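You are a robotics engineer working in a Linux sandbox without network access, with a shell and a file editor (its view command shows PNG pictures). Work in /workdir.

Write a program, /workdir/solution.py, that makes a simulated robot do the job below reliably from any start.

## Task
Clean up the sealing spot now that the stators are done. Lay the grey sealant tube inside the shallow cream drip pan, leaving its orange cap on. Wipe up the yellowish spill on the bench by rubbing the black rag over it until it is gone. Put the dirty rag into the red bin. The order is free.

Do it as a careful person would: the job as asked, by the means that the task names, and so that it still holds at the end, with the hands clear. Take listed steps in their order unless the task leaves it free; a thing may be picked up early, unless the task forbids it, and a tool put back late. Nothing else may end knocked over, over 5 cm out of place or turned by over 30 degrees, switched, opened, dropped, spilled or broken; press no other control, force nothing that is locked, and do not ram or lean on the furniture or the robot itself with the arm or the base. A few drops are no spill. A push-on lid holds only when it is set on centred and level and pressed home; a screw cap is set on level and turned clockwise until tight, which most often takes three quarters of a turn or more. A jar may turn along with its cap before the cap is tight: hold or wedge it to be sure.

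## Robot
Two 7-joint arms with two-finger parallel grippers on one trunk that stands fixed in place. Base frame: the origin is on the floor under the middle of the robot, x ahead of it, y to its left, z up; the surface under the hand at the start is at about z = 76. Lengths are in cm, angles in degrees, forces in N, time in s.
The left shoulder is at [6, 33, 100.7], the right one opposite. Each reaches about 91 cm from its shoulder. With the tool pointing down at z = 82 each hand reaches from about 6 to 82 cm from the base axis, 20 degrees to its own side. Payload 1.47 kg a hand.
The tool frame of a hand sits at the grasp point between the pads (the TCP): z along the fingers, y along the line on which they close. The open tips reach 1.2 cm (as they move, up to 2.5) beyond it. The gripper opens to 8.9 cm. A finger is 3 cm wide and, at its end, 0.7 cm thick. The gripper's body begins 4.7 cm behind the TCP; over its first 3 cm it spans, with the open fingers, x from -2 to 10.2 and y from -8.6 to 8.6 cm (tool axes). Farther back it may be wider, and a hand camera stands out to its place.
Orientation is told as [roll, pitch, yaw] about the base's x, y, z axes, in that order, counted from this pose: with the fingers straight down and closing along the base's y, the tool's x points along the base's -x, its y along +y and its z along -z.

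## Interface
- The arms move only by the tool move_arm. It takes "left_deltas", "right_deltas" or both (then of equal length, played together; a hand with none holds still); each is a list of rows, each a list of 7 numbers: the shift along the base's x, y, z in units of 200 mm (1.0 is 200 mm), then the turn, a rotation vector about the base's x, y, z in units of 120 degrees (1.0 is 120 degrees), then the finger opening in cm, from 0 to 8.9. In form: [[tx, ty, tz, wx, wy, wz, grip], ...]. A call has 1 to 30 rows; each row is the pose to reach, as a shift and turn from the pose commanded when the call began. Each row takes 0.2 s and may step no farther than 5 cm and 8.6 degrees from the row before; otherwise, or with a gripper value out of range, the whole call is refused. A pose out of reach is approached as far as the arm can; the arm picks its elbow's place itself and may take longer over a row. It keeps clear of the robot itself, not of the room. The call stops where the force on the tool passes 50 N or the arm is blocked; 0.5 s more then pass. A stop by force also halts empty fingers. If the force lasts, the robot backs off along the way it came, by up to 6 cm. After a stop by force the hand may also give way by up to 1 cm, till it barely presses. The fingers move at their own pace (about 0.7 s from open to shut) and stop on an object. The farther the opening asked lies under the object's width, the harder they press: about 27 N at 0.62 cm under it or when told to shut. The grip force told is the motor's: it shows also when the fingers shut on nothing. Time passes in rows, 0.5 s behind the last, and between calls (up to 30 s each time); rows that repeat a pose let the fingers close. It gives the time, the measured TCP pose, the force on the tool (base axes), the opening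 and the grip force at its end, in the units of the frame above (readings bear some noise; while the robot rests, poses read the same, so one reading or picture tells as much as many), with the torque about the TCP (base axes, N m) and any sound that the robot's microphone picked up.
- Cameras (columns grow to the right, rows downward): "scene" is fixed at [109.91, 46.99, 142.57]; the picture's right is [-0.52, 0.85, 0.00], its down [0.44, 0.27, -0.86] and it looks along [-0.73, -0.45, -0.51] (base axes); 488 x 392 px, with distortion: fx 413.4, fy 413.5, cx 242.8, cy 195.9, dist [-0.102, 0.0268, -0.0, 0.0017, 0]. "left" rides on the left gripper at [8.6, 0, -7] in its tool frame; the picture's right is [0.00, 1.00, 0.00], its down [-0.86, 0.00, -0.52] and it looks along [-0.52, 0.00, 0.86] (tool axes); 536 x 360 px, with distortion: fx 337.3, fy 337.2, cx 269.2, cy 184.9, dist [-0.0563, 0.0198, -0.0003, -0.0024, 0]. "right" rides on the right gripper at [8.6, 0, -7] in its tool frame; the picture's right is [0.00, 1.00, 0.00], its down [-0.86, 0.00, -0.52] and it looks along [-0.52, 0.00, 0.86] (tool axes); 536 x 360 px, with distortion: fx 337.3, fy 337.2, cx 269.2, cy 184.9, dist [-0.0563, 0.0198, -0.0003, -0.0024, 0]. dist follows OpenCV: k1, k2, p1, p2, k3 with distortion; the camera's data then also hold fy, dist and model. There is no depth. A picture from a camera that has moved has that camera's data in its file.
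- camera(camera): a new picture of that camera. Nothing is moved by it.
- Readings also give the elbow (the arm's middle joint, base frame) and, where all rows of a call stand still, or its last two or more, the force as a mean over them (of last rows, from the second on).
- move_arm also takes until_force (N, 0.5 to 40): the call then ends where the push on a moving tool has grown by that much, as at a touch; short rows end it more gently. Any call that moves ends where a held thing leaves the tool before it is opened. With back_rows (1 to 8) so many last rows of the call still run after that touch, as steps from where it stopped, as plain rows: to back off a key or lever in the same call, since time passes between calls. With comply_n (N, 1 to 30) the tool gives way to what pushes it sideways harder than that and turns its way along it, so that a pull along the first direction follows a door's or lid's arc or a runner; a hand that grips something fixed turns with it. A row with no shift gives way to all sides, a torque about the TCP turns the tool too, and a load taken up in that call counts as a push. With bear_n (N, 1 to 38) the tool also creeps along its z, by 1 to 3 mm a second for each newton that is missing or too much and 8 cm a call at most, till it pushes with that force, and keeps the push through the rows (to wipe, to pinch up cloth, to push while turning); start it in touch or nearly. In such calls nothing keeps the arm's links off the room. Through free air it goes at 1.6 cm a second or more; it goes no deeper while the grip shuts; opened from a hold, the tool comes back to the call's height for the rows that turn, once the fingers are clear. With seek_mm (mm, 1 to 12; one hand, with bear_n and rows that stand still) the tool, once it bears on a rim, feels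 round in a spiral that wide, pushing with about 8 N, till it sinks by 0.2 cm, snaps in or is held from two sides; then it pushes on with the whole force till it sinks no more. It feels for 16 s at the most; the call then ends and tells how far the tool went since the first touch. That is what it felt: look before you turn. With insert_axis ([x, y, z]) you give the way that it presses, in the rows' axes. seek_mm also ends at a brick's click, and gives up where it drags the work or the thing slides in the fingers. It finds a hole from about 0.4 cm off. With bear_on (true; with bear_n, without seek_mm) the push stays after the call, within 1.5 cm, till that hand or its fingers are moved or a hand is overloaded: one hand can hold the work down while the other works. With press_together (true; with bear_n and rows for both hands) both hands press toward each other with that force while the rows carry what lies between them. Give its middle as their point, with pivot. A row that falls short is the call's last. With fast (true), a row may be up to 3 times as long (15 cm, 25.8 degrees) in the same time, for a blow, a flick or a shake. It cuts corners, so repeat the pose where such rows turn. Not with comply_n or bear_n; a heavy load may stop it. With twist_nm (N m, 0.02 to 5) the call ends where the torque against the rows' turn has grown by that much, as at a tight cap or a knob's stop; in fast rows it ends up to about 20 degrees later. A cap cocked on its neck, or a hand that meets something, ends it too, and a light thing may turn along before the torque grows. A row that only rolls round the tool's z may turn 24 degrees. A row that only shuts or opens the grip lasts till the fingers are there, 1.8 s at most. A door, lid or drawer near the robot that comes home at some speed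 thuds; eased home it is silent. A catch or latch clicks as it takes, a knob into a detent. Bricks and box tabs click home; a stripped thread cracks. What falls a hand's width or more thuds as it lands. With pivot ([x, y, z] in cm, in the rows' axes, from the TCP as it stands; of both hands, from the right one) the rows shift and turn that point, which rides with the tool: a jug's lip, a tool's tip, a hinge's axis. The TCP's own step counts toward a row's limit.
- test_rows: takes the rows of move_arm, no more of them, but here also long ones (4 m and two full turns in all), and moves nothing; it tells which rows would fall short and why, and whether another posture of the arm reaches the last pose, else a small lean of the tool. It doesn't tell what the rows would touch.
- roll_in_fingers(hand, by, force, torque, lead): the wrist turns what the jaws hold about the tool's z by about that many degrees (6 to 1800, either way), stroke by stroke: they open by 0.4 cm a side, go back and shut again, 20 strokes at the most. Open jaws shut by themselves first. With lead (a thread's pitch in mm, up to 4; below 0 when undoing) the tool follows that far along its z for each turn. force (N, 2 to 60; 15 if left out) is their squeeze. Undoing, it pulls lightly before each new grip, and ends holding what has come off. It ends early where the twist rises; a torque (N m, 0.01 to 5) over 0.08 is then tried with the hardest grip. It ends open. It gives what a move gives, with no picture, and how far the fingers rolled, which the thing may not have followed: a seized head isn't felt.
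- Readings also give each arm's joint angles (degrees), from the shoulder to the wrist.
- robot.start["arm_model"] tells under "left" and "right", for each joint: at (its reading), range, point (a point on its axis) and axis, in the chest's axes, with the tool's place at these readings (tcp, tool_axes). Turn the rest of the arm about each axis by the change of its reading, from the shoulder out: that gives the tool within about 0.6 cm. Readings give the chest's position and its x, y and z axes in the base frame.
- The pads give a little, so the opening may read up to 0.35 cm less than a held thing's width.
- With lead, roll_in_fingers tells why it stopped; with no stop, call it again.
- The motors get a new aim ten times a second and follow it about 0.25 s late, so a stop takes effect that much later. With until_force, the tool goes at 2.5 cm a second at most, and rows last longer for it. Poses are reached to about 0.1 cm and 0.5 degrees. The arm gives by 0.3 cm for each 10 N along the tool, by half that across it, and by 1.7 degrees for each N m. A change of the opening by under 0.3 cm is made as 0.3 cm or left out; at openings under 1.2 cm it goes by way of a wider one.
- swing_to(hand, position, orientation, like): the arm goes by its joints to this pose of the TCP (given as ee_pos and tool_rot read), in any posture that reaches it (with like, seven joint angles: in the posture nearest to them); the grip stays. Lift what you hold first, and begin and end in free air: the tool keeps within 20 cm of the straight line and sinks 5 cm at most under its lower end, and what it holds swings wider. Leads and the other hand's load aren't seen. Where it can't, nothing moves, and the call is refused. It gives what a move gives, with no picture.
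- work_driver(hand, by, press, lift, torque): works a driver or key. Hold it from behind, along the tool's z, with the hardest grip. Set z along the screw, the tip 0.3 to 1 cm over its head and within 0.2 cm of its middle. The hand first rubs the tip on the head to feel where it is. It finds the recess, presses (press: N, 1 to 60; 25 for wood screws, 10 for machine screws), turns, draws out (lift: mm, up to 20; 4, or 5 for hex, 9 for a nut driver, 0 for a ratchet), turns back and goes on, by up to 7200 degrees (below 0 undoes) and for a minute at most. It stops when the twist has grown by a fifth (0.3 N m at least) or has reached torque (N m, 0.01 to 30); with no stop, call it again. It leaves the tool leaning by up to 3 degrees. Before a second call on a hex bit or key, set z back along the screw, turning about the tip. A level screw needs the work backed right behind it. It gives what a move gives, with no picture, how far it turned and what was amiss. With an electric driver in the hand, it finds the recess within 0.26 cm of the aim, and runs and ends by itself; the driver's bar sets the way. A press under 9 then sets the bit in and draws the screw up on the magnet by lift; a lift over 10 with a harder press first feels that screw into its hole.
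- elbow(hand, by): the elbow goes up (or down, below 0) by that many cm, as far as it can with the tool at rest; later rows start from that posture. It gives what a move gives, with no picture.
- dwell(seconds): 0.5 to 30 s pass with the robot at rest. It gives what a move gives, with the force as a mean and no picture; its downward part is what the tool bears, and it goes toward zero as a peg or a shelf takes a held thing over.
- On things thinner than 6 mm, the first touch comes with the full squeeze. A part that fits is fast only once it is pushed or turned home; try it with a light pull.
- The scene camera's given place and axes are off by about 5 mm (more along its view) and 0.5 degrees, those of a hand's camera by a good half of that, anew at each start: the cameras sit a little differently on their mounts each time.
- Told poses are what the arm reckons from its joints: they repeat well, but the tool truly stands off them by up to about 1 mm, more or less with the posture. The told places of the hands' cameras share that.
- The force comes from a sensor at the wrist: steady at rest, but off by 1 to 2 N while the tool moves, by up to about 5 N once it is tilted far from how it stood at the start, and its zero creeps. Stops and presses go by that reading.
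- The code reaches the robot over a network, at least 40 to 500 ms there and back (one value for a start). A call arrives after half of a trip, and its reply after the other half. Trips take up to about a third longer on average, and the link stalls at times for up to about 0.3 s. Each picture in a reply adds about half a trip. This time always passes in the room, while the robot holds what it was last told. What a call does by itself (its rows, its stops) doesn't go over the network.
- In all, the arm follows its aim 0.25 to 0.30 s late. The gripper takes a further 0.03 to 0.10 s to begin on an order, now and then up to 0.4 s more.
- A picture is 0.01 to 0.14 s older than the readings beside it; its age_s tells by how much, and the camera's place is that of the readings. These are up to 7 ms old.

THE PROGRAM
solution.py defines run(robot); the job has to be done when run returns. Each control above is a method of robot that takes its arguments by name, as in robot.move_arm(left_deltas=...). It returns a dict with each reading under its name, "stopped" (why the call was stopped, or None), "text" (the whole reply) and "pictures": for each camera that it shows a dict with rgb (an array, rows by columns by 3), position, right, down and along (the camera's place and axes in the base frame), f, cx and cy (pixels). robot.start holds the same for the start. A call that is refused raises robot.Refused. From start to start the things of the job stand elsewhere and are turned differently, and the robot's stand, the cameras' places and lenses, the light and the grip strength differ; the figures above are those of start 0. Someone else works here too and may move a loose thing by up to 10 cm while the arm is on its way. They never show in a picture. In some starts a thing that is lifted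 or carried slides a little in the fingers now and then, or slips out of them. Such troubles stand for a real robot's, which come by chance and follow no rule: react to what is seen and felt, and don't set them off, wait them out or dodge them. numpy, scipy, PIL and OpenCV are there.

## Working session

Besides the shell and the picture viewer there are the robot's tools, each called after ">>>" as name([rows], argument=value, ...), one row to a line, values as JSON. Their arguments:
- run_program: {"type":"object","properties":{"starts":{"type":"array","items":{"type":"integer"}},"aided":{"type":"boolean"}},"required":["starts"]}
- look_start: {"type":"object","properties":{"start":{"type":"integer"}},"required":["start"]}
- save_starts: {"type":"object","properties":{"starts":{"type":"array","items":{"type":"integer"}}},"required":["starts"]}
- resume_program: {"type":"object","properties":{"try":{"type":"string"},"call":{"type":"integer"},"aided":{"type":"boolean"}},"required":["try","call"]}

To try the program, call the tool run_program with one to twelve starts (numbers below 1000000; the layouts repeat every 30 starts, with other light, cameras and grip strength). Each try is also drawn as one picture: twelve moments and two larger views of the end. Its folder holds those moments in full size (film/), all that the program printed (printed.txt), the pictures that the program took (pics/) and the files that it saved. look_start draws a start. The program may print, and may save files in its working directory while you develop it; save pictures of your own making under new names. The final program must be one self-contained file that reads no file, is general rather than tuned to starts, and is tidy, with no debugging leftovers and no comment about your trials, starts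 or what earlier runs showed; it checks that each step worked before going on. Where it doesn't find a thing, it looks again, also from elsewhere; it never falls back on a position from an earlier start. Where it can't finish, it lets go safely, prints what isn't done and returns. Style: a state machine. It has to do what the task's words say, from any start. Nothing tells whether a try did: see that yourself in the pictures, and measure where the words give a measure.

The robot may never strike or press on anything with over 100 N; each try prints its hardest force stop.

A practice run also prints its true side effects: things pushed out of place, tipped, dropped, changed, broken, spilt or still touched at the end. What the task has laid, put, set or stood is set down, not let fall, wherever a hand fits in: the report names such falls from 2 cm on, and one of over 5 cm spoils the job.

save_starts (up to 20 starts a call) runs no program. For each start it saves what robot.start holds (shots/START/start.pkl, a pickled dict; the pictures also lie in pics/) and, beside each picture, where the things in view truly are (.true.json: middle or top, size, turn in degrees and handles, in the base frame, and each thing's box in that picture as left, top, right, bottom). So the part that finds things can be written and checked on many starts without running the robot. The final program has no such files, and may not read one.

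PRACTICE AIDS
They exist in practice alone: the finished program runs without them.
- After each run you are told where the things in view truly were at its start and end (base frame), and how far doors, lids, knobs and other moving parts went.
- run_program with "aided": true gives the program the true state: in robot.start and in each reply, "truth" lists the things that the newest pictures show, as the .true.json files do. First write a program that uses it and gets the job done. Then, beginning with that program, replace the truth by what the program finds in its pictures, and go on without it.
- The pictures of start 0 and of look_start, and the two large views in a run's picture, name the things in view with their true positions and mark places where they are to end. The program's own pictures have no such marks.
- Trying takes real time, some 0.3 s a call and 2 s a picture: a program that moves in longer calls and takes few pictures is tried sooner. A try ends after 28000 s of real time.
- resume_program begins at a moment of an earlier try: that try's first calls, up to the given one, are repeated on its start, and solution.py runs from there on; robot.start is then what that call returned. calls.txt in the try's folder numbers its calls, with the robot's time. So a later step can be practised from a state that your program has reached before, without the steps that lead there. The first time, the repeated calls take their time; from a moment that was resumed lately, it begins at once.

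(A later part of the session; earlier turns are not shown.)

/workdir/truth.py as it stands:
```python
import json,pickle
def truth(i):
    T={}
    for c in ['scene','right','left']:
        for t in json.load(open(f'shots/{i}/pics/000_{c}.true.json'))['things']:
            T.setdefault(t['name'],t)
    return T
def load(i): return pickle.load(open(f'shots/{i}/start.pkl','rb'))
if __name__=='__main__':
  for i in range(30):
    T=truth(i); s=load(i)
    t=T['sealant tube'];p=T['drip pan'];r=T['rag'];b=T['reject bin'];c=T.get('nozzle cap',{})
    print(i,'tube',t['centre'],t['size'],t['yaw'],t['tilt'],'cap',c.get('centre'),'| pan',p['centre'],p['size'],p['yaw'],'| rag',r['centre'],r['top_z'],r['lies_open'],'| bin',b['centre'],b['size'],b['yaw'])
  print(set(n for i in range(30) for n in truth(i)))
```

View /workdir/view/z.png

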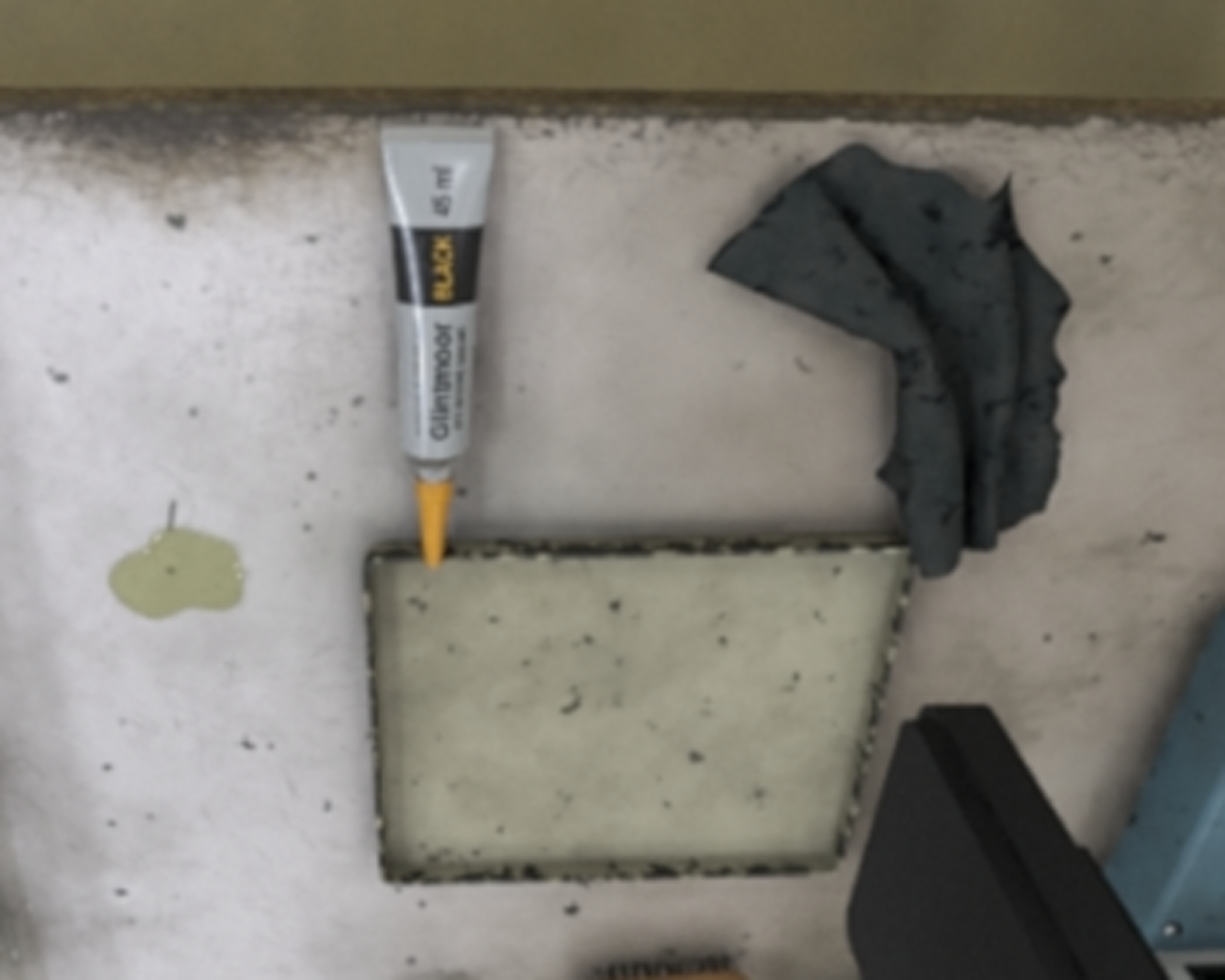

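```bash
cd /workdir; cat > geo.py <<'E'
import numpy as np, cv2
def project(pic,P):
    P=np.asarray(P,float)-np.asarray(pic['position'])
    z=P@np.asarray(pic['along']); x=P@np.asarray(pic['right'])/z; y=P@np.asarray(pic['down'])/z
    k1,k2,p1,p2,k3=pic['dist']; r2=x*x+y*y; g=1+k1*r2+k2*r2**2+k3*r2**3
    u=pic['f']*(x*g+2*p1*x*y+p2*(r2+2*x*x))+pic['cx']; v=pic['fy']*(y*g+p1*(r2+2*y*y)+2*p2*x*y)+pic['cy']
    u=np.where((z>0)&(r2<1.5),u,-100)
    return u,v
def ortho(pic,z=76,xr=(25,90),yr=(-60,55),res=0.2):
    xs=np.arange(xr[0],xr[1],res); ys=np.arange(yr[0],yr[1],res)
    X,Y=np.meshgrid(xs,ys,indexing='ij')
    u,v=project(pic,np.stack([X,Y,np.full_like(X,z)],-1))
    im=cv2.remap(pic['rgb'],u.astype(np.float32),v.astype(np.float32),cv2.INTER_LINEAR)
    return im
def grid(im,xr=(25,90),yr=(-60,55),res=0.2,step=10):
    im=im.copy()
    for x in range(int(np.ceil(xr[0]/step)*step),int(xr[1]),step):
        r=int((x-xr[0])/res); cv2.line(im,(0,r),(im.shape[1],r),(0,255,255),1); cv2.putText(im,str(x),(0,r-2),0,0.4,(255,0,0),1)
    for y in range(int(np.ceil(yr[0]/step)*step),int(yr[1]),step):
        c=int((y-yr[0])/res); cv2.line(im,(c,0),(c,im.shape[0]),(0,255,255),1); cv2.putText(im,str(y),(c+2,10),0,0.4,(255,0,0),1)
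    return im
E
python3 - <<'E'
from truth import *; from geo import *
rows=[]
for i in (0,5):
    s=load(i)
    rows.append(np.vstack([grid(ortho(s['pictures'][c],res=0.16),res=0.16) for c in ['scene','right','left']]))
cv2.imwrite('view/z.png',np.hstack(rows)[:,:,::-1])
E
```

```text
(no output)
```

View /workdir/view/z.png

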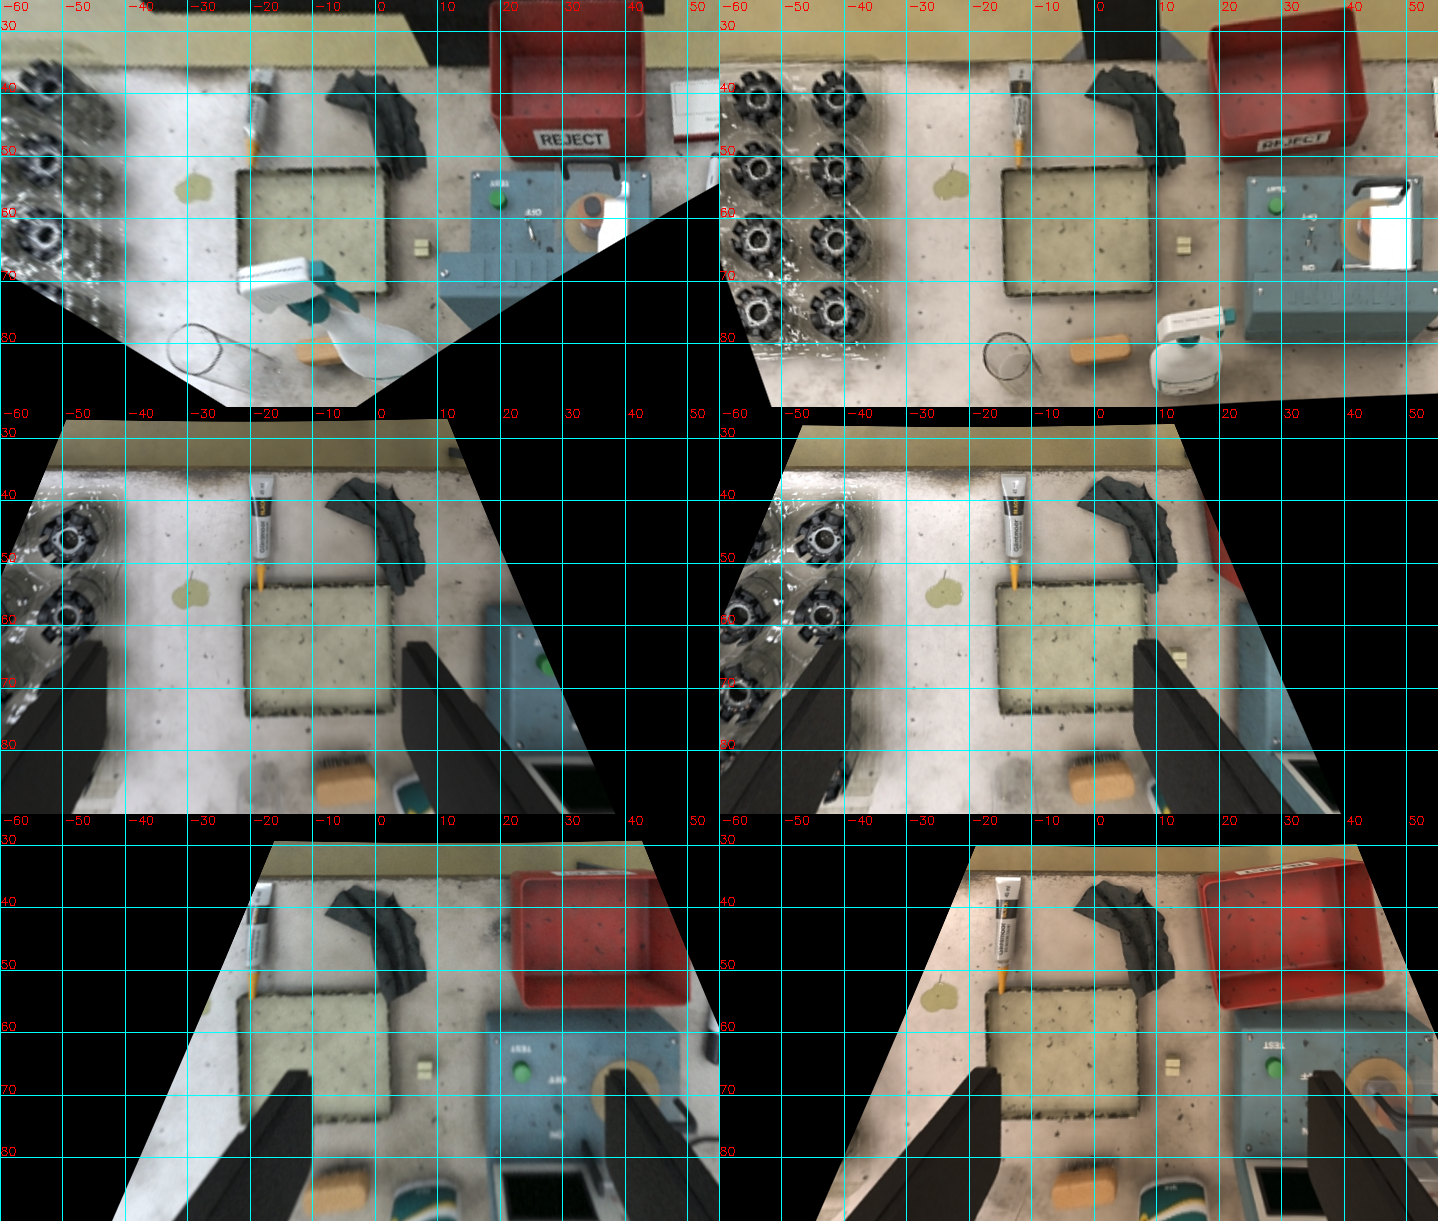

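```bash
cd /workdir; cat > lib_explore.py <<'E'
import numpy as np, cv2, pickle
from scipy.spatial.transform import Rotation as Rot
DOWN=Rot.from_matrix(np.diag([-1.,1,-1]))
def rpy(r,p,y): return Rot.from_euler('xyz',[r,p,y],degrees=True)
class R:
    def __init__(s,robot):
        s.r=robot; s.last=robot.start; s.grip={h:min(8.9,robot.start[h+'_opening']) for h in ('left','right')}; s.n=0
    def pos(s,h): return np.array(s.last[h+'_ee_pos'],float)
    def rot(s,h): return rpy(*s.last[h+'_tool_rot'])
    def rows(s,h,pts,step=4.0,turn=8.0):
        p0,r0=s.pos(h),s.rot(h); p,r=p0,r0; out=[]
        for q,rr,g in pts:
            q=p if q is None else np.array(q,float); rr=r if rr is None else rr
            if g is not None: s.grip[h]=g
            d=(rr*r.inv()).as_rotvec()
            n=max(1,int(np.ceil(max(np.linalg.norm(q-p)/step,np.degrees(np.linalg.norm(d))/turn))))
            for k in range(1,n+1):
                pp=p+(q-p)*k/n; rk=Rot.from_rotvec(d*k/n)*r
                out.append([*((pp-p0)/20),*(np.degrees((rk*r0.inv()).as_rotvec())/120),s.grip[h]])
            p,r=q,rr
        return [[float(a) for a in row] for row in out]
    def path(s,h,pts,step=4.0,turn=8.0,tag='',**kw):
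        rows=s.rows(h,pts,step,turn)
        s.last=s.r.move_arm(**{h+'_deltas':rows},**kw); L=s.last
        print(tag,h,len(rows),kw,'t',L['time_s'],'pos',L[h+'_ee_pos'],'rot',L[h+'_tool_rot'],'F',L[h+'_contact_force'],'T',L[h+'_ft_torque'],'open',L[h+'_opening'],'ff',L[h+'_finger_force'],'stop',L['stopped'],'pics',list(L.get('pictures',{})))
        return L
    def go(s,h,p=None,r=None,g=None,**kw): return s.path(h,[(p,r,g)],**kw)
    def cam(s,c,name=None):
        o=s.r.camera(camera=c); p=o['pictures'][c]
        s.n+=1
        if name: pickle.dump(p,open(f'{name}.pkl','wb'))
        return o
def thing(o,n):
    t=o['truth']
    if isinstance(t,dict): t=t['things']
    return next((a for a in t if a['name']==n),None)
E
cat lib_explore.py > solution.py; cat >> solution.py <<'E'
def run(robot):
    b=R(robot); S=robot.start
    print(S.keys()); print(S['truth'])
    tube=np.array(thing(S,'sealant tube')['centre']); pan=np.array(thing(S,'drip pan')['centre'])
    print(robot.test_rows(right_deltas=b.rows('right',[([42,32,82],rpy(0,0,0),0)],step=100)))
    g=tube+[1.5,0,0]
    L=b.go('right',[g[0],g[1],92],rpy(0,0,0),6.0,tag='above tube'); print(L['text']); print(L.keys())
    L=b.go('right',[g[0],g[1],81],tag='low')
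    L=b.go('right',[g[0],g[1],77],step=0.5,until_force=4,tag='touch'); print(L['text'])
    p=b.pos('right')
    L=b.go('right',p+[0,0,0.8],tag='up')
    L=b.go('right',g=2.0,tag='close'); print(L['text'])
    L=b.go('right',b.pos('right')+[0,0,8],step=2,tag='lift')
    print(thing(L,'sealant tube') if 'truth' in L else None)
    b.cam('right'); o=b.cam('scene'); print(thing(o,'sealant tube'))
    yaw=np.radians(45)
    t=pan[:2]+1.5*np.array([np.cos(yaw),np.sin(yaw)])
    L=b.go('right',[t[0],t[1],83],rpy(0,0,45),step=3,tag='carry')
    L=b.go('right',[t[0],t[1],77],step=0.4,until_force=3,tag='lay'); print(L['text'])
    o=b.cam('scene'); print(thing(o,'sealant tube'))
    L=b.go('right',g=5.0,tag='open')
    L=b.go('right',b.pos('right')+[0,0,14],tag='up')
    o=b.cam('right'); print(thing(o,'sealant tube'))
E
```

```text
(no output)
```

>>> run_program(starts=[0], aided=true)

```text
start 0: the program ran to its end; ended at 21 s after 15 calls; force stops 0; side effects: none; picture: runs/003_start0/film.png
truly, at the start (base frame, cm): sealant tube middle [44.3, -18.0, 77.2], turned 0.0 degrees; drip pan middle [62.7, -9.0, 76.8], turned -89.0 degrees; rag middle [45.0, 1.9, 76.9], its own corners [[37.1, 3.0, 76.1], [38.3, -6.1, 76.6], [53.6, 2.8, 77.0], [51.6, 8.3, 76.0]], 59% lying open; reject bin middle [42.3, 32.5, 79.7], turned -89.0 degrees; nozzle cap middle [51.1, -18.0, 77.8], turned 0.0 degrees; test button middle [61.0, 22.0, 81.4], slid to -0.0 (shut 0.0, open 0.4); sealed stator middle [44.0, -45.3, 80.2], turned 157.0 degrees; tester power switch middle [65.8, 27.0, 82.2], turned to -0.0 degrees (shut 0.0, open 50.0); tester lid middle [64.2, 36.5, 84.7], turned to -0.0 degrees (shut 0.0, open 95.0); grooved block middle [65.0, 8.0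, 76.5], turned -90.0 degrees; bare stator middle [43.8, -45.6, 77.4], turned -109.0 degrees; contact pad middle [64.5, 36.5, 83.7], slid to -0.0 (shut 0.0, open 0.3)
truly, at the end (base frame, cm): sealant tube middle [62.6, -8.9, 77.5], turned 45.0 degrees; drip pan middle [62.7, -9.0, 76.8], turned -89.0 degrees; rag middle [45.0, 1.9, 76.9], its own corners [[37.1, 3.0, 76.1], [38.3, -6.1, 76.6], [53.6, 2.8, 77.0], [51.6, 8.3, 76.0]], 59% lying open; reject bin middle [42.3, 32.5, 79.7], turned -89.0 degrees; nozzle cap middle [67.5, -4.0, 78.1], turned 45.0 degrees; grooved block middle [65.0, 8.0, 76.5], turned -90.0 degrees; parts brush middle [82.0, -5.0, 77.7], turned -82.0 degrees; wash beaker middle [85.0, -18.0, 80.7], turned -90.0 degrees; solvent spray middle [85.5, 8.5, 89.5], turned -82.0 degrees; solvent spray trigger middle [85.0, 12.1, 98.5], turned to -0.0 degrees (shut 0.0, open 20.0); test button middle [61.0, 22.0, 81.4], slid to -0.0 (shut 0.0, open 0.4); tester power switch middle [65.8, 27.0, 82.2], turned to -0.0 degrees (shut 0.0, open 50.0); bare stator middle [66.0, -45.5, 80.2], turned 160.0 degrees; bare stator middle [55.0, -45.4, 80.2], turned -90.0 degrees; bare stator middle [65.8, -45.5, 77.4], turned -7.0 degrees; insulation tester middle [68.0, 31.0, 82.7], turned -90.0 degrees
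truly, parts that move: test button slides from 0 (shut) to 4 (open) mm: -0 at the start, -0 to -0 on the way, -0 at the end; tester power switch turns from 0 (shut) to 50 (open) degrees: -0 at the start, -0 to -0 on the way, -0 at the end; tester lid turns from 0 (shut) to 95 (open) degrees: -0 at the start, -0 to -0 on the way, -0 at the end; contact pad slides from 0 (shut) to 3 (open) mm: -0 at the start, -0 to -0 on the way, -0 at the end; solvent spray trigger turns from 0 (shut) to 20 (open) degrees: -0 at the start, -0 to -0 on the way, -0 at the end
 turn about the tool's z of: [360.0, -10.0]
chest position: [0.0, 0.02, 100.71]
chest axes: [[1.0, 0.0, 0.0], [0.0, 1.0, 0.0], [0.0, 0.0, 1.0]]
lift right 4 {} t 10.7 pos [45.82, -18.02, 86.91] rot [0.0, 0.0, 0.0] F [0.0, 0.3, -0.7] T [-0.04, -0.02, 0.0] open 2.71 ff 26.4 stop None pics []
{'name': 'sealant tube', 'centre': [44.3, -18.0, 85.2], 'size': [2.5, 3.8, 17.1], 'yaw': 4.0, 'tilt': 85, 'foot_top_z': [83.2, 87.2]}
{'name': 'sealant tube', 'centre': [44.3, -18.0, 85.2], 'size': [2.5, 3.8, 17.1], 'yaw': 4.0, 'tilt': 85, 'foot_top_z': [83.2, 87.2]}
carry right 7 {} t 14.0 pos [63.84, -7.91, 82.95] rot [0.0, -0.1, 44.8] F [-0.1, 0.5, -0.8] T [-0.06, -0.03, 0.0] open 2.71 ff 26.3 stop None pics []
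lay right 15 {'until_force': 3} t 17.0 pos [63.73, -7.86, 79.24] rot [0.0, 0.0, 44.9] F [-0.3, 0.4, -0.4] T [-0.06, -0.01, 0.0] open 2.71 ff 25.9 stop stopped in row 12 (right hand): the force on the tool changed by as much as was asked; the commanded pose now lies on the row's line, as far along as the tool got pics []
time_s: 17.0
left_ee_pos: [36.79, 13.34, 110.07]
left_tool_rot: [0.0, 0.0, -0.1]
left_contact_force: [0.0, 0.1, 0.3]
left_ft_torque: [-0.01, 0.0, 0.0]
left_opening: 8.88
left_finger_force: 0.0
left_joint angles: [54.1, -22.6, -16.9, 116.2, -6.4, 85.7, -141.1]
left_elbow: [3.28, 39.32, 129.7]
right_ee_pos: [63.73, -7.86, 79.24]
right_tool_rot: [0.0, 0.0, 44.9]
right_contact_force: [-0.3, 0.4, -0.4]
right_ft_torque: [-0.06, -0.01, 0.0]
right_opening: 2.71
right_finger_force: 25.9
right_joint angles: [-14.8, 59.7, 57.4, 82.4, -52.3, 66.8, -174.4]
right_elbow: [33.0, -35.6, 113.09]
right joints allow a turn about the tool's z of: [360.0, 0.0]
chest position: [0.0, 0.02, 100.71]
chest axes: [[1.0, 0.0, 0.0], [0.0, 1.0, 0.0], [0.0, 0.0, 1.0]]
stopped in row 12 (right hand): the force on the tool changed by as much as was asked; the commanded pose now lies on the row's line, as far along as the tool got
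{'name': 'sealant tube', 'centre': [62.6, -8.9, 77.5], 'size': [2.5, 3.8, 17.1], 'yaw': 50.0, 'tilt': 86, 'foot_top_z': [75.6, 79.5]}
open right 1 {} t 18.8 pos [63.75, -7.88, 79.24] rot [0.0, 0.0, 44.9] F [-0.3, 0.4, -0.4] T [-0.06, -0.04, 0.0] open 4.99 ff 0.1 stop None pics []
up right 4 {} t 20.3 pos [63.73, -7.93, 93.18] rot [0.0, -0.1, 44.9] F [0.2, 0.0, -0.7] T [-0.01, 0.04, 0.0] open 4.99 ff 0.0 stop None pics []
{'name': 'sealant tube', 'centre': [62.6, -8.9, 77.5], 'size': [2.5, 3.8, 17.1], 'yaw': 45.0, 'tilt': 86, 'foot_top_z': [75.7, 79.4]}
```

```bash
cd /workdir; ls -R runs/003_start0 | head -60; cut -c1-420 runs/003_start0/printed.txt | head -70; cat runs/003_start0/calls.txt | cut -c1-200
```

```text
runs/003_start0:
calls.txt
film
film.png
pics
printed.txt
solution.py

runs/003_start0/film:
00_0s.png
01_0s.png
02_6s.png
03_6s.png
04_11s.png
05_11s.png
06_17s.png
07_17s.png
08_17s.png
09_17s.png
10_21s.png
11_21s.png

runs/003_start0/pics:
000_left.json
000_left.png
000_right.json
000_right.png
000_scene.json
000_scene.png
009_right.json
009_right.png
010_scene.json
010_scene.png
014_scene.json
014_scene.png
017_right.json
017_right.png
dict_keys(['stopped', 'text', 'time_s', 'left_ee_pos', 'left_tool_rot', 'left_contact_force', 'left_ft_torque', 'left_opening', 'left_finger_force', 'left_joint angles', 'left_elbow', 'right_ee_pos', 'right_tool_rot', 'right_contact_force', 'right_ft_torque', 'right_opening', 'right_finger_force', 'right_joint angles', 'right_elbow', 'chest position', 'chest axes', 'truth', 'pictures', 'arm_model'])
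[{'name': 'sealant tube', 'centre': [44.3, -18.0, 77.2], 'size': [2.5, 3.8, 17.1], 'yaw': 0.0, 'tilt': 85, 'foot_top_z': [75.2, 79.2]}, {'name': 'drip pan', 'centre': [62.7, -9.0, 76.8], 'size': [23.5, 20.0, 1.6], 'yaw': -89.0, 'tilt': 0, 'foot_top_z': [76.0, 77.6]}, {'name': 'rag', 'centre': [45.0, 1.9, 76.9], 'corners': [[53.7, 2.8, 76.7], [51.6, 8.3, 76.0], [36.1, -3.0, 76.4], [40.9, -7.9, 76.2]], 'top_z': 78.8, '
{'stopped': None, 'text': 'right hand would fall short: row 1 (row 1: the arm would meet the other arm; short by 35.9 cm and 0.0 degrees; no clear posture reaches the last pose from here; it does with the tool turned by [30.0, 0.0, 0.0] degrees about the base axes)', 'right hand would fall short': 'row 1 (row 1: the arm would meet the other arm; short by 35.9 cm and 0.0 degrees; no clear posture reaches the last pose
above tube right 6 {} t 2.3 pos [45.74, -18.05, 92.0] rot [-0.1, 0.1, 0.0] F [0.1, 0.0, -0.5] T [0.0, 0.02, 0.0] open 6.0 ff 0.1 stop None pics []
time_s: 2.3
left_ee_pos: [36.79, 13.33, 110.07]
left_tool_rot: [0.0, 0.0, -0.1]
left_contact_force: [0.0, -0.1, -0.2]
left_ft_torque: [0.02, -0.01, 0.0]
left_opening: 8.88
left_finger_force: 0.1
left_joint angles: [54.1, -22.6, -16.9, 116.2, -6.4, 85.7, -141.1]
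left_elbow: [3.28, 39.32, 129.7]
right_ee_pos: [45.74, -18.05, 92.0]
right_tool_rot: [-0.1, 0.1, 0.0]
right_contact_force: [0.1, 0.0, -0.5]
right_ft_torque: [0.0, 0.02, 0.0]
right_opening: 6.0
right_finger_force: 0.1
right_joint angles: [66.0, -7.3, -44.3, 130.8, -6.3, 54.8, -154.4]
right_elbow: [9.38, -34.51, 130.18]
right joints allow a turn about the tool's z of: [330.0, -20.0]
chest position: [0.0, 0.02, 100.71]
chest axes: [[1.0, 0.0, 0.0], [0.0, 1.0, 0.0], [0.0, 0.0, 1.0]]
dict_keys(['stopped', 'text', 'time_s', 'left_ee_pos', 'left_tool_rot', 'left_contact_force', 'left_ft_torque', 'left_opening', 'left_finger_force', 'left_joint angles', 'left_elbow', 'right_ee_pos', 'right_tool_rot', 'right_contact_force', 'right_ft_torque', 'right_opening', 'right_finger_force', 'right_joint angles', 'right_elbow', "right joints allow a turn about the tool's z of", 'chest position', 'chest axes', '
low right 3 {} t 3.7 pos [45.8, -17.97, 81.05] rot [-0.1, 0.1, 0.0] F [-0.1, 0.5, -0.2] T [-0.07, -0.02, 0.01] open 6.0 ff 0.1 stop None pics []
touch right 9 {'until_force': 4} t 6.1 pos [45.82, -17.92, 78.13] rot [0.0, 0.0, 0.0] F [-0.4, -0.5, 1.3] T [0.0, -0.03, 0.01] open 6.0 ff 0.1 stop stopped in row 8 (right hand): the force on the tool changed by as much as was asked; the commanded pose now lies on the row's line, as far along as the tool got pics []
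time_s: 6.1
left_ee_pos: [36.78, 13.32, 110.07]
left_tool_rot: [0.0, 0.0, -0.1]
left_contact_force: [-0.1, 0.1, 0.1]
left_ft_torque: [-0.02, -0.01, 0.0]
left_opening: 8.88
left_finger_force: 0.2
left_joint angles: [54.1, -22.6, -16.9, 116.1, -6.4, 85.7, -141.1]
left_elbow: [3.28, 39.32, 129.7]
right_ee_pos: [45.82, -17.92, 78.13]
right_tool_rot: [0.0, 0.0, 0.0]
right_contact_force: [-0.4, -0.5, 1.3]
right_ft_torque: [0.0, -0.03, 0.01]
right_opening: 6.0
right_finger_force: 0.1
right_joint angles: [63.2, 15.4, -41.1, 137.6, 19.1, 32.2, -173.3]
right_elbow: [14.29, -24.2, 127.9]
right joints allow a turn about the tool's z of: [360.0, -10.0]
chest position: [0.0, 0.02, 100.71]
chest axes: [[1.0, 0.0, 0.0], [0.0, 1.0, 0.0], [0.0, 0.0, 1.0]]
stopped in row 8 (right hand): the force on the tool changed by as much as was asked; the commanded pose now lies on the row's line, as far along as the tool got
up right 1 {} t 7.0 pos [45.82, -18.0, 78.87] rot [0.0, 0.0, 0.0] F [0.0, -0.2, -0.4] T [0.02, -0.01, -0.01] open 6.0 ff 0.0 stop None pics []
close right 1 {} t 9.1 pos [45.82, -18.01, 78.86] rot [0.0, 0.0, 0.0] F [0.1, 0.0, -0.3] T [0.0, 0.01, -0.01] open 2.71 ff 26.7 stop None pics []
time_s: 9.1
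left_ee_pos: [36.79, 13.32, 110.07]
left_tool_rot: [0.0, 0.0, -0.1]
left_contact_force: [0.1, 0.1, 0.2]
left_mean force: [-0.03, 0.13, 0.1]
left_ft_torque: [-0.02, 0.02, 0.0]
left_opening: 8.88
left_finger_force: 0.0
left_joint angles: [54.1, -22.6, -16.9, 116.1, -6.4, 85.7, -141.1]
left_elbow: [3.28, 39.32, 129.7]
right_ee_pos: [45.82, -18.01, 78.86]
right_tool_rot: [0.0, 0.0, 0.0]
right_contact_force: [0.1, 0.0, -0.3]
right_mean force: [0.0, -0.08, -0.48]
right_ft_torque: [0.0, 0.01, -0.01]
right_opening: 2.71
right_finger_force: 26.7
right_joint angles: [63.8, 14.0, -42.1, 137.6, 17.2, 33.1, -172.0]
right_elbow: [13.89, -24.8, 128.22]
right joints allow a turn about the tool's z of: [360.0, -10.0]
1 0.2 s test_rows
2 2.3 s move_arm
3 3.7 s move_arm
4 6.1 s move_arm
5 7.0 s move_arm
6 9.1 s move_arm
7 10.7 s move_arm
8 10.9 s camera
9 11.2 s camera
10 14.0 s move_arm
11 17.0 s move_arm
12 17.3 s camera
13 18.8 s move_arm
14 20.3 s move_arm
15 20.5 s camera
```

View /workdir/runs/003_start0/film.png

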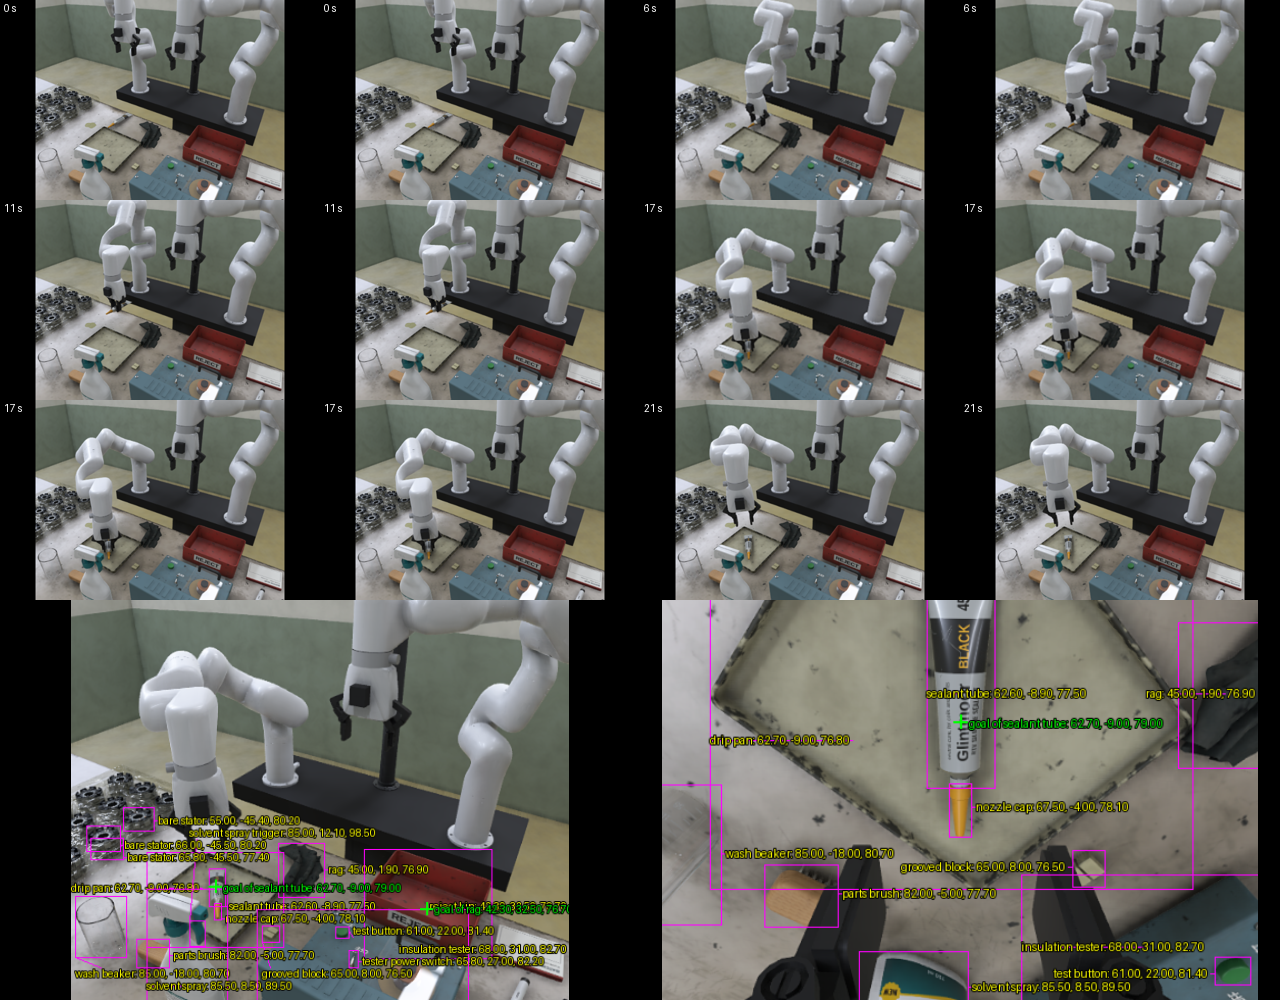

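```bash
cd /workdir; cat lib_explore.py > solution.py; cat >> solution.py <<'E'
def rag(o):
    t=thing(o,'rag'); print('   RAG',t)
def run(robot):
    b=R(robot); S=robot.start
    tube=np.array(thing(S,'sealant tube')['centre']); c=np.array(thing(S,'rag')['centre'])
    sp=tube[:2]+[10.7,-11.6]
    L=b.go('left',[38,38,112],tag='left away'); print(L["left joints allow a turn about the tool's z of"])
    L=b.go('right',[c[0],c[1],98],rpy(0,0,0),7.0,tag='above rag')
    b.cam('right','rag_above')
    L=b.go('right',[c[0],c[1],82],tag='low')
    L=b.go('right',[c[0],c[1],77],step=0.5,until_force=4,tag='touch')
    rag(b.cam('right'))
    L=b.path('right',[(None,None,g) for g in (7,5.5,4,2.5,1.3,0,0,0)],bear_n=4,tag='pinch'); print(L['text'])
    rag(b.cam('right'))
    L=b.go('right',b.pos('right')+[0,0,17],step=2,tag='lift')
    rag(b.cam('right')); b.cam('scene'); b.cam('left')
    L=b.go('right',[sp[0],sp[1],96],step=3,tag='carry')
    rag(b.cam('scene')); b.cam('right')
    L=b.go('right',[sp[0],sp[1],83],step=2,tag='down')
    L=b.go('right',[sp[0],sp[1],77],step=0.5,until_force=5,tag='touch')
    rag(b.cam('scene')); b.cam('right')
    z=b.pos('right')[2]
    pts=[([sp[0]+dx,sp[1],z],None,None) for dx in (4,-4,4,-4,0)]
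    L=b.path('right',pts,step=1.5,bear_n=8,tag='wipe'); print(L['text'])
    rag(b.cam('scene')); b.cam('right')
    L=b.go('right',b.pos('right')+[0,0,17],step=2,tag='lift')
    L=b.go('right',[sp[0]-10,sp[1]+10,100],step=3,tag='aside')
    rag(b.cam('scene')); b.cam('right')
E
cat > sheet.py <<'E'
import sys,glob,cv2,numpy as np,os
def sheet(files,out,cols=3,scale=1.0):
    ims=[]
    for f in files:
        im=cv2.imread(f)
        im=cv2.copyMakeBorder(im,0,max(0,392-im.shape[0]),0,max(0,536-im.shape[1]),cv2.BORDER_CONSTANT)[:392,:536]
        cv2.putText(im,f.split('/')[-3][:14]+' '+os.path.basename(f)[:-4],(5,15),0,0.5,(0,0,255),1)
        ims.append(cv2.resize(im,None,fx=scale,fy=scale,interpolation=cv2.INTER_AREA))
    while len(ims)%cols: ims.append(np.zeros_like(ims[0]))
    cv2.imwrite(out,np.vstack([np.hstack(ims[i:i+cols]) for i in range(0,len(ims),cols)]))
if __name__=='__main__':
    d=sys.argv[1]; fs=sorted(glob.glob(d+'/pics/*.png'))[3:]
    a=int(sys.argv[2]) if len(sys.argv)>2 else 0; n=int(sys.argv[3]) if len(sys.argv)>3 else 16
    fs=fs[a:a+n]
    sheet(fs,'view/s.png',cols=4 if len(fs)>9 else 3,scale=0.75 if len(fs)>9 else 1)
E
```

```text
(no output)
```

>>> run_program(starts=[0], aided=true)

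```text
start 0: the program ran to its end; ended at 44 s after 26 calls; force stops 0; side effects: rag is still touched; picture: runs/004_start0/film.png
truly, at the start (base frame, cm): sealant tube middle [44.3, -18.0, 77.2], turned 0.0 degrees; drip pan middle [62.7, -9.0, 76.8], turned -89.0 degrees; rag middle [45.0, 1.9, 76.9], its own corners [[37.1, 3.0, 76.1], [38.3, -6.1, 76.6], [53.6, 2.8, 77.0], [51.6, 8.3, 76.0]], 59% lying open; reject bin middle [42.3, 32.5, 79.7], turned -89.0 degrees; nozzle cap middle [51.1, -18.0, 77.8], turned 0.0 degrees; test button middle [61.0, 22.0, 81.4], slid to -0.0 (shut 0.0, open 0.4); sealed stator middle [44.0, -45.3, 80.2], turned 157.0 degrees; tester power switch middle [65.8, 27.0, 82.2], turned to -0.0 degrees (shut 0.0, open 50.0); tester lid middle [64.2, 36.5, 84.7], turned to -0.0 degrees (shut 0.0, open 95.0); grooved block middle [65.0, 8.0, 76.5], turned -90.0 degrees; bare stator middle [43.8, -45.6, 77.4], turned -109.0 degrees; contact pad middle [64.5, 36.5, 83.7], slid to -0.0 (shut 0.0, open 0.3)
truly, at the end (base frame, cm): sealant tube middle [44.3, -18.0, 77.2], turned 0.0 degrees; drip pan middle [62.7, -9.0, 76.8], turned -89.0 degrees; rag middle [44.6, -19.2, 97.5], its own corners [[38.4, -16.1, 98.6], [39.7, -24.9, 94.2], [50.2, -16.6, 95.4], [47.8, -16.2, 93.5]], 29% lying open; reject bin middle [42.3, 32.5, 79.7], turned -89.0 degrees; nozzle cap middle [51.1, -18.0, 77.8], turned 0.0 degrees; sealed stator middle [44.0, -45.3, 80.2], turned 157.0 degrees; bare stator middle [55.0, -45.4, 80.2], turned -90.0 degrees; bare stator middle [43.8, -45.6, 77.4], turned -109.0 degrees; bare stator middle [54.8, -45.6, 77.4], turned -58.0 degrees; tester lid middle [64.2, 36.5, 84.7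], turned to -0.0 degrees (shut 0.0, open 95.0); bare stator middle [66.0, -45.5, 80.2], turned 160.0 degrees; contact pad middle [64.5, 36.5, 83.7], slid to -0.0 (shut 0.0, open 0.3); pad of batch slips middle [42.5, 54.0, 76.4], turned -86.0 degrees; bare stator middle [65.8, -45.5, 77.4], turned -7.0 degrees; grooved block middle [65.0, 8.0, 76.5], turned -90.0 degrees; test button middle [61.0, 22.0, 81.4], slid to -0.0 (shut 0.0, open 0.4)
truly, parts that move: test button slides from 0 (shut) to 4 (open) mm: -0 at the start, -0 to -0 on the way, -0 at the end; tester power switch turns from 0 (shut) to 50 (open) degrees: -0 at the start, -0 to -0 on the way, -0 at the end; tester lid turns from 0 (shut) to 95 (open) degrees: -0 at the start, -0 to -0 on the way, -0 at the end; contact pad slides from 0 (shut) to 3 (open) mm: -0 at the start, -0 to -0 on the way, -0 at the end; solvent spray trigger turns from 0 (shut) to 20 (open) degrees: -0 at the start, -0 to -0 on the way, -0 at the end
rot [-0.1, -0.2, 0.1] F [-0.2, 0.4, 0.0] T [-0.07, -0.04, 0.0] open 0.36 ff 4.8 stop None pics []
touch right 13 {'until_force': 5} t 31.5 pos [55.06, -29.59, 78.63] rot [0.0, -0.2, 0.1] F [-0.1, 0.1, 0.8] T [-0.03, 0.01, 0.0] open 0.36 ff 4.8 stop stopped in row 12 (right hand): the force on the tool changed by as much as was asked; the commanded pose now lies on the row's line, as far along as the tool got pics []
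   RAG {'name': 'rag', 'centre': [54.9, -29.5, 77.0], 'corners': [[62.9, -28.3, 77.1], [58.7, -24.9, 76.0], [46.4, -33.5, 76.3], [52.4, -37.4, 76.4]], 'top_z': 79.3, 'own_corners': [[48.6, -25.9, 77.4], [49.4, -36.5, 76.1], [62.4, -27.5, 76.2], [59.2, -25.3, 76.0]], 'lies_open': 0.39}
wipe right 24 {'bear_n': 8} t 37.8 pos [54.97, -29.61, 78.62] rot [0.0, -0.2, 0.1] F [-3.4, -0.1, 8.3] T [0.04, 0.07, 0.02] open 0.36 ff 5.1 stop None pics []
time_s: 37.8
left_ee_pos: [37.91, 38.01, 112.01]
left_tool_rot: [0.0, 0.0, -0.1]
left_contact_force: [0.2, 0.0, 0.1]
left_ft_torque: [0.0, 0.02, 0.0]
left_opening: 8.88
left_finger_force: 0.1
left_joint angles: [43.5, -38.1, -33.9, 117.7, -20.2, 95.0, -166.3]
left_elbow: [-2.59, 45.22, 126.39]
right_ee_pos: [54.97, -29.61, 78.62]
right_tool_rot: [0.0, -0.2, 0.1]
right_contact_force: [-3.4, -0.1, 8.3]
right_ft_torque: [0.04, 0.07, 0.02]
right_opening: 0.36
right_finger_force: 5.1
right_joint angles: [-5.4, 20.4, 9.4, 123.9, -5.6, 35.9, -172.2]
right_elbow: [21.08, -33.61, 126.41]
right joints allow a turn about the tool's z of: [360.0, -40.0]
chest position: [-0.02, 0.03, 100.71]
chest axes: [[1.0, 0.0, 0.0002], [0.0, 1.0, -0.0001], [-0.0002, 0.0001, 1.0]]
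   RAG {'name': 'rag', 'centre': [54.8, -30.1, 76.9], 'corners': [[61.9, -32.1, 76.8], [61.5, -26.3, 76.1], [48.2, -26.2, 77.1], [47.8, -36.0, 76.6]], 'top_z': 79.3, 'own_corners': [[48.2, -26.2, 77.1], [49.4, -36.7, 76.2], [61.2, -30.2, 76.1], [59.5, -25.0, 76.0]], 'lies_open': 0.43}
lift right 9 {} t 41.0 pos [54.93, -29.6, 95.23] rot [-0.1, -0.3, 0.0] F [-0.3, -0.2, -0.5] T [0.03, -0.05, 0.0] open 0.36 ff 5.7 stop None pics []
aside right 5 {} t 42.9 pos [44.97, -19.59, 99.93] rot [-0.1, -0.3, 0.1] F [0.1, 0.3, -0.4] T [-0.04, 0.01, 0.0] open 0.36 ff 5.2 stop None pics []
   RAG {'name': 'rag', 'centre': [44.5, -19.2, 97.5], 'corners': [[49.4, -20.4, 97.4], [50.1, -14.9, 95.9], [38.4, -16.1, 98.5], [38.2, -24.9, 95.2]], 'top_z': 100.6, 'own_corners': [[38.4, -16.1, 98.5], [39.5, -24.9, 94.3], [50.0, -16.4, 95.4], [47.7, -16.3, 93.5]], 'lies_open': 0.29}
```

```bash
cd /workdir; grep -v -E '^(left_|right_|chest|time_s)' runs/004_start0/printed.txt | cut -c1-330 | head -24; python3 sheet.py runs/004_start0
```

```text
left away left 7 {} t 2.1 pos [37.92, 38.01, 112.05] rot [-0.2, 0.0, -0.2] F [0.0, -0.2, -0.1] T [0.02, 0.0, 0.01] open 8.88 ff 0.0 stop None pics []
[70.0, -360.0]
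above rag right 7 {} t 4.4 pos [45.02, 1.96, 97.93] rot [-0.1, 0.0, 0.0] F [-0.2, 0.3, -0.5] T [-0.04, -0.02, 0.0] open 7.01 ff 0.1 stop None pics []
low right 4 {} t 6.3 pos [44.97, 1.9, 82.07] rot [-0.1, 0.0, 0.0] F [0.3, 0.5, -0.1] T [-0.06, 0.03, 0.0] open 7.01 ff 0.0 stop None pics []
touch right 11 {'until_force': 4} t 9.2 pos [45.03, 1.88, 78.01] rot [0.1, 0.0, 0.0] F [-0.4, -0.2, 1.1] T [0.04, -0.07, -0.01] open 7.01 ff 0.2 stop stopped in row 11 (right hand): the force on the tool changed by as much as was asked; the commanded pose now lies on the row's line, as far along as the tool got pics []
   RAG {'name': 'rag', 'centre': [45.0, 1.9, 76.9], 'corners': [[53.7, 2.8, 76.7], [51.7, 8.2, 76.0], [36.1, -3.0, 76.4], [40.9, -7.9, 76.2]], 'top_z': 78.8, 'own_corners': [[37.0, 3.0, 76.1], [38.3, -6.1, 76.6], [53.6, 2.8, 77.0], [51.7, 8.2, 76.0]], 'lies_open': 0.59}
pinch right 8 {'bear_n': 4} t 18.3 pos [45.01, 1.91, 78.62] rot [0.2, -0.2, 0.1] F [0.2, 0.9, 3.8] T [-0.02, 0.04, 0.0] open 0.36 ff 5.0 stop None pics []
right joints allow a turn about the tool's z of: [350.0, -70.0]
   RAG {'name': 'rag', 'centre': [44.9, 1.8, 77.0], 'corners': [[53.6, 2.6, 77.4], [50.8, 6.1, 76.0], [36.4, -2.3, 76.4], [42.4, -6.0, 76.1]], 'top_z': 79.3, 'own_corners': [[38.3, 5.4, 77.4], [39.5, -5.1, 76.3], [53.5, 2.7, 77.0], [50.8, 6.1, 76.0]], 'lies_open': 0.38}
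lift right 9 {} t 21.2 pos [44.95, 1.8, 95.36] rot [0.0, -0.3, 0.0] F [-0.2, 0.2, -0.5] T [-0.04, -0.03, -0.01] open 0.36 ff 4.8 stop None pics []
   RAG {'name': 'rag', 'centre': [44.7, 2.2, 93.1], 'corners': [[52.1, 4.3, 92.9], [51.2, 6.2, 91.6], [38.5, 5.5, 94.1], [38.2, -3.6, 90.7]], 'top_z': 96.0, 'own_corners': [[38.5, 5.5, 94.1], [39.2, -3.6, 89.9], [51.7, 4.1, 91.5], [49.2, 5.9, 90.0]], 'lies_open': 0.3}
carry right 11 {} t 25.5 pos [55.06, -29.53, 95.98] rot [-0.1, -0.2, 0.1] F [-0.1, -0.1, -0.4] T [-0.01, -0.02, 0.0] open 0.36 ff 5.1 stop None pics []
   RAG {'name': 'rag', 'centre': [54.9, -29.2, 93.7], 'corners': [[62.2, -27.4, 93.1], [61.5, -25.3, 92.3], [48.5, -26.0, 94.8], [48.5, -34.6, 90.7]], 'top_z': 96.7, 'own_corners': [[48.5, -26.0, 94.8], [49.9, -34.7, 90.0], [62.0, -27.5, 92.2], [59.5, -25.6, 90.6]], 'lies_open': 0.3}
down right 7 {} t 28.5 pos [54.96, -29.61, 83.02] rot [-0.1, -0.2, 0.1] F [-0.2, 0.4, 0.0] T [-0.07, -0.04, 0.0] open 0.36 ff 4.8 stop None pics []
touch right 13 {'until_force': 5} t 31.5 pos [55.06, -29.59, 78.63] rot [0.0, -0.2, 0.1] F [-0.1, 0.1, 0.8] T [-0.03, 0.01, 0.0] open 0.36 ff 4.8 stop stopped in row 12 (right hand): the force on the tool changed by as much as was asked; the commanded pose now lies on the row's line, as far along as the tool got pics []
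   RAG {'name': 'rag', 'centre': [54.9, -29.5, 77.0], 'corners': [[62.9, -28.3, 77.1], [58.7, -24.9, 76.0], [46.4, -33.5, 76.3], [52.4, -37.4, 76.4]], 'top_z': 79.3, 'own_corners': [[48.6, -25.9, 77.4], [49.4, -36.5, 76.1], [62.4, -27.5, 76.2], [59.2, -25.3, 76.0]], 'lies_open': 0.39}
wipe right 24 {'bear_n': 8} t 37.8 pos [54.97, -29.61, 78.62] rot [0.0, -0.2, 0.1] F [-3.4, -0.1, 8.3] T [0.04, 0.07, 0.02] open 0.36 ff 5.1 stop None pics []
right joints allow a turn about the tool's z of: [360.0, -40.0]
   RAG {'name': 'rag', 'centre': [54.8, -30.1, 76.9], 'corners': [[61.9, -32.1, 76.8], [61.5, -26.3, 76.1], [48.2, -26.2, 77.1], [47.8, -36.0, 76.6]], 'top_z': 79.3, 'own_corners': [[48.2, -26.2, 77.1], [49.4, -36.7, 76.2], [61.2, -30.2, 76.1], [59.5, -25.0, 76.0]], 'lies_open': 0.43}
lift right 9 {} t 41.0 pos [54.93, -29.6, 95.23] rot [-0.1, -0.3, 0.0] F [-0.3, -0.2, -0.5] T [0.03, -0.05, 0.0] open 0.36 ff 5.7 stop None pics []
aside right 5 {} t 42.9 pos [44.97, -19.59, 99.93] rot [-0.1, -0.3, 0.1] F [0.1, 0.3, -0.4] T [-0.04, 0.01, 0.0] open 0.36 ff 5.2 stop None pics []
   RAG {'name': 'rag', 'centre': [44.5, -19.2, 97.5], 'corners': [[49.4, -20.4, 97.4], [50.1, -14.9, 95.9], [38.4, -16.1, 98.5], [38.2, -24.9, 95.2]], 'top_z': 100.6, 'own_corners': [[38.4, -16.1, 98.5], [39.5, -24.9, 94.3], [50.0, -16.4, 95.4], [47.7, -16.3, 93.5]], 'lies_open': 0.29}
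```

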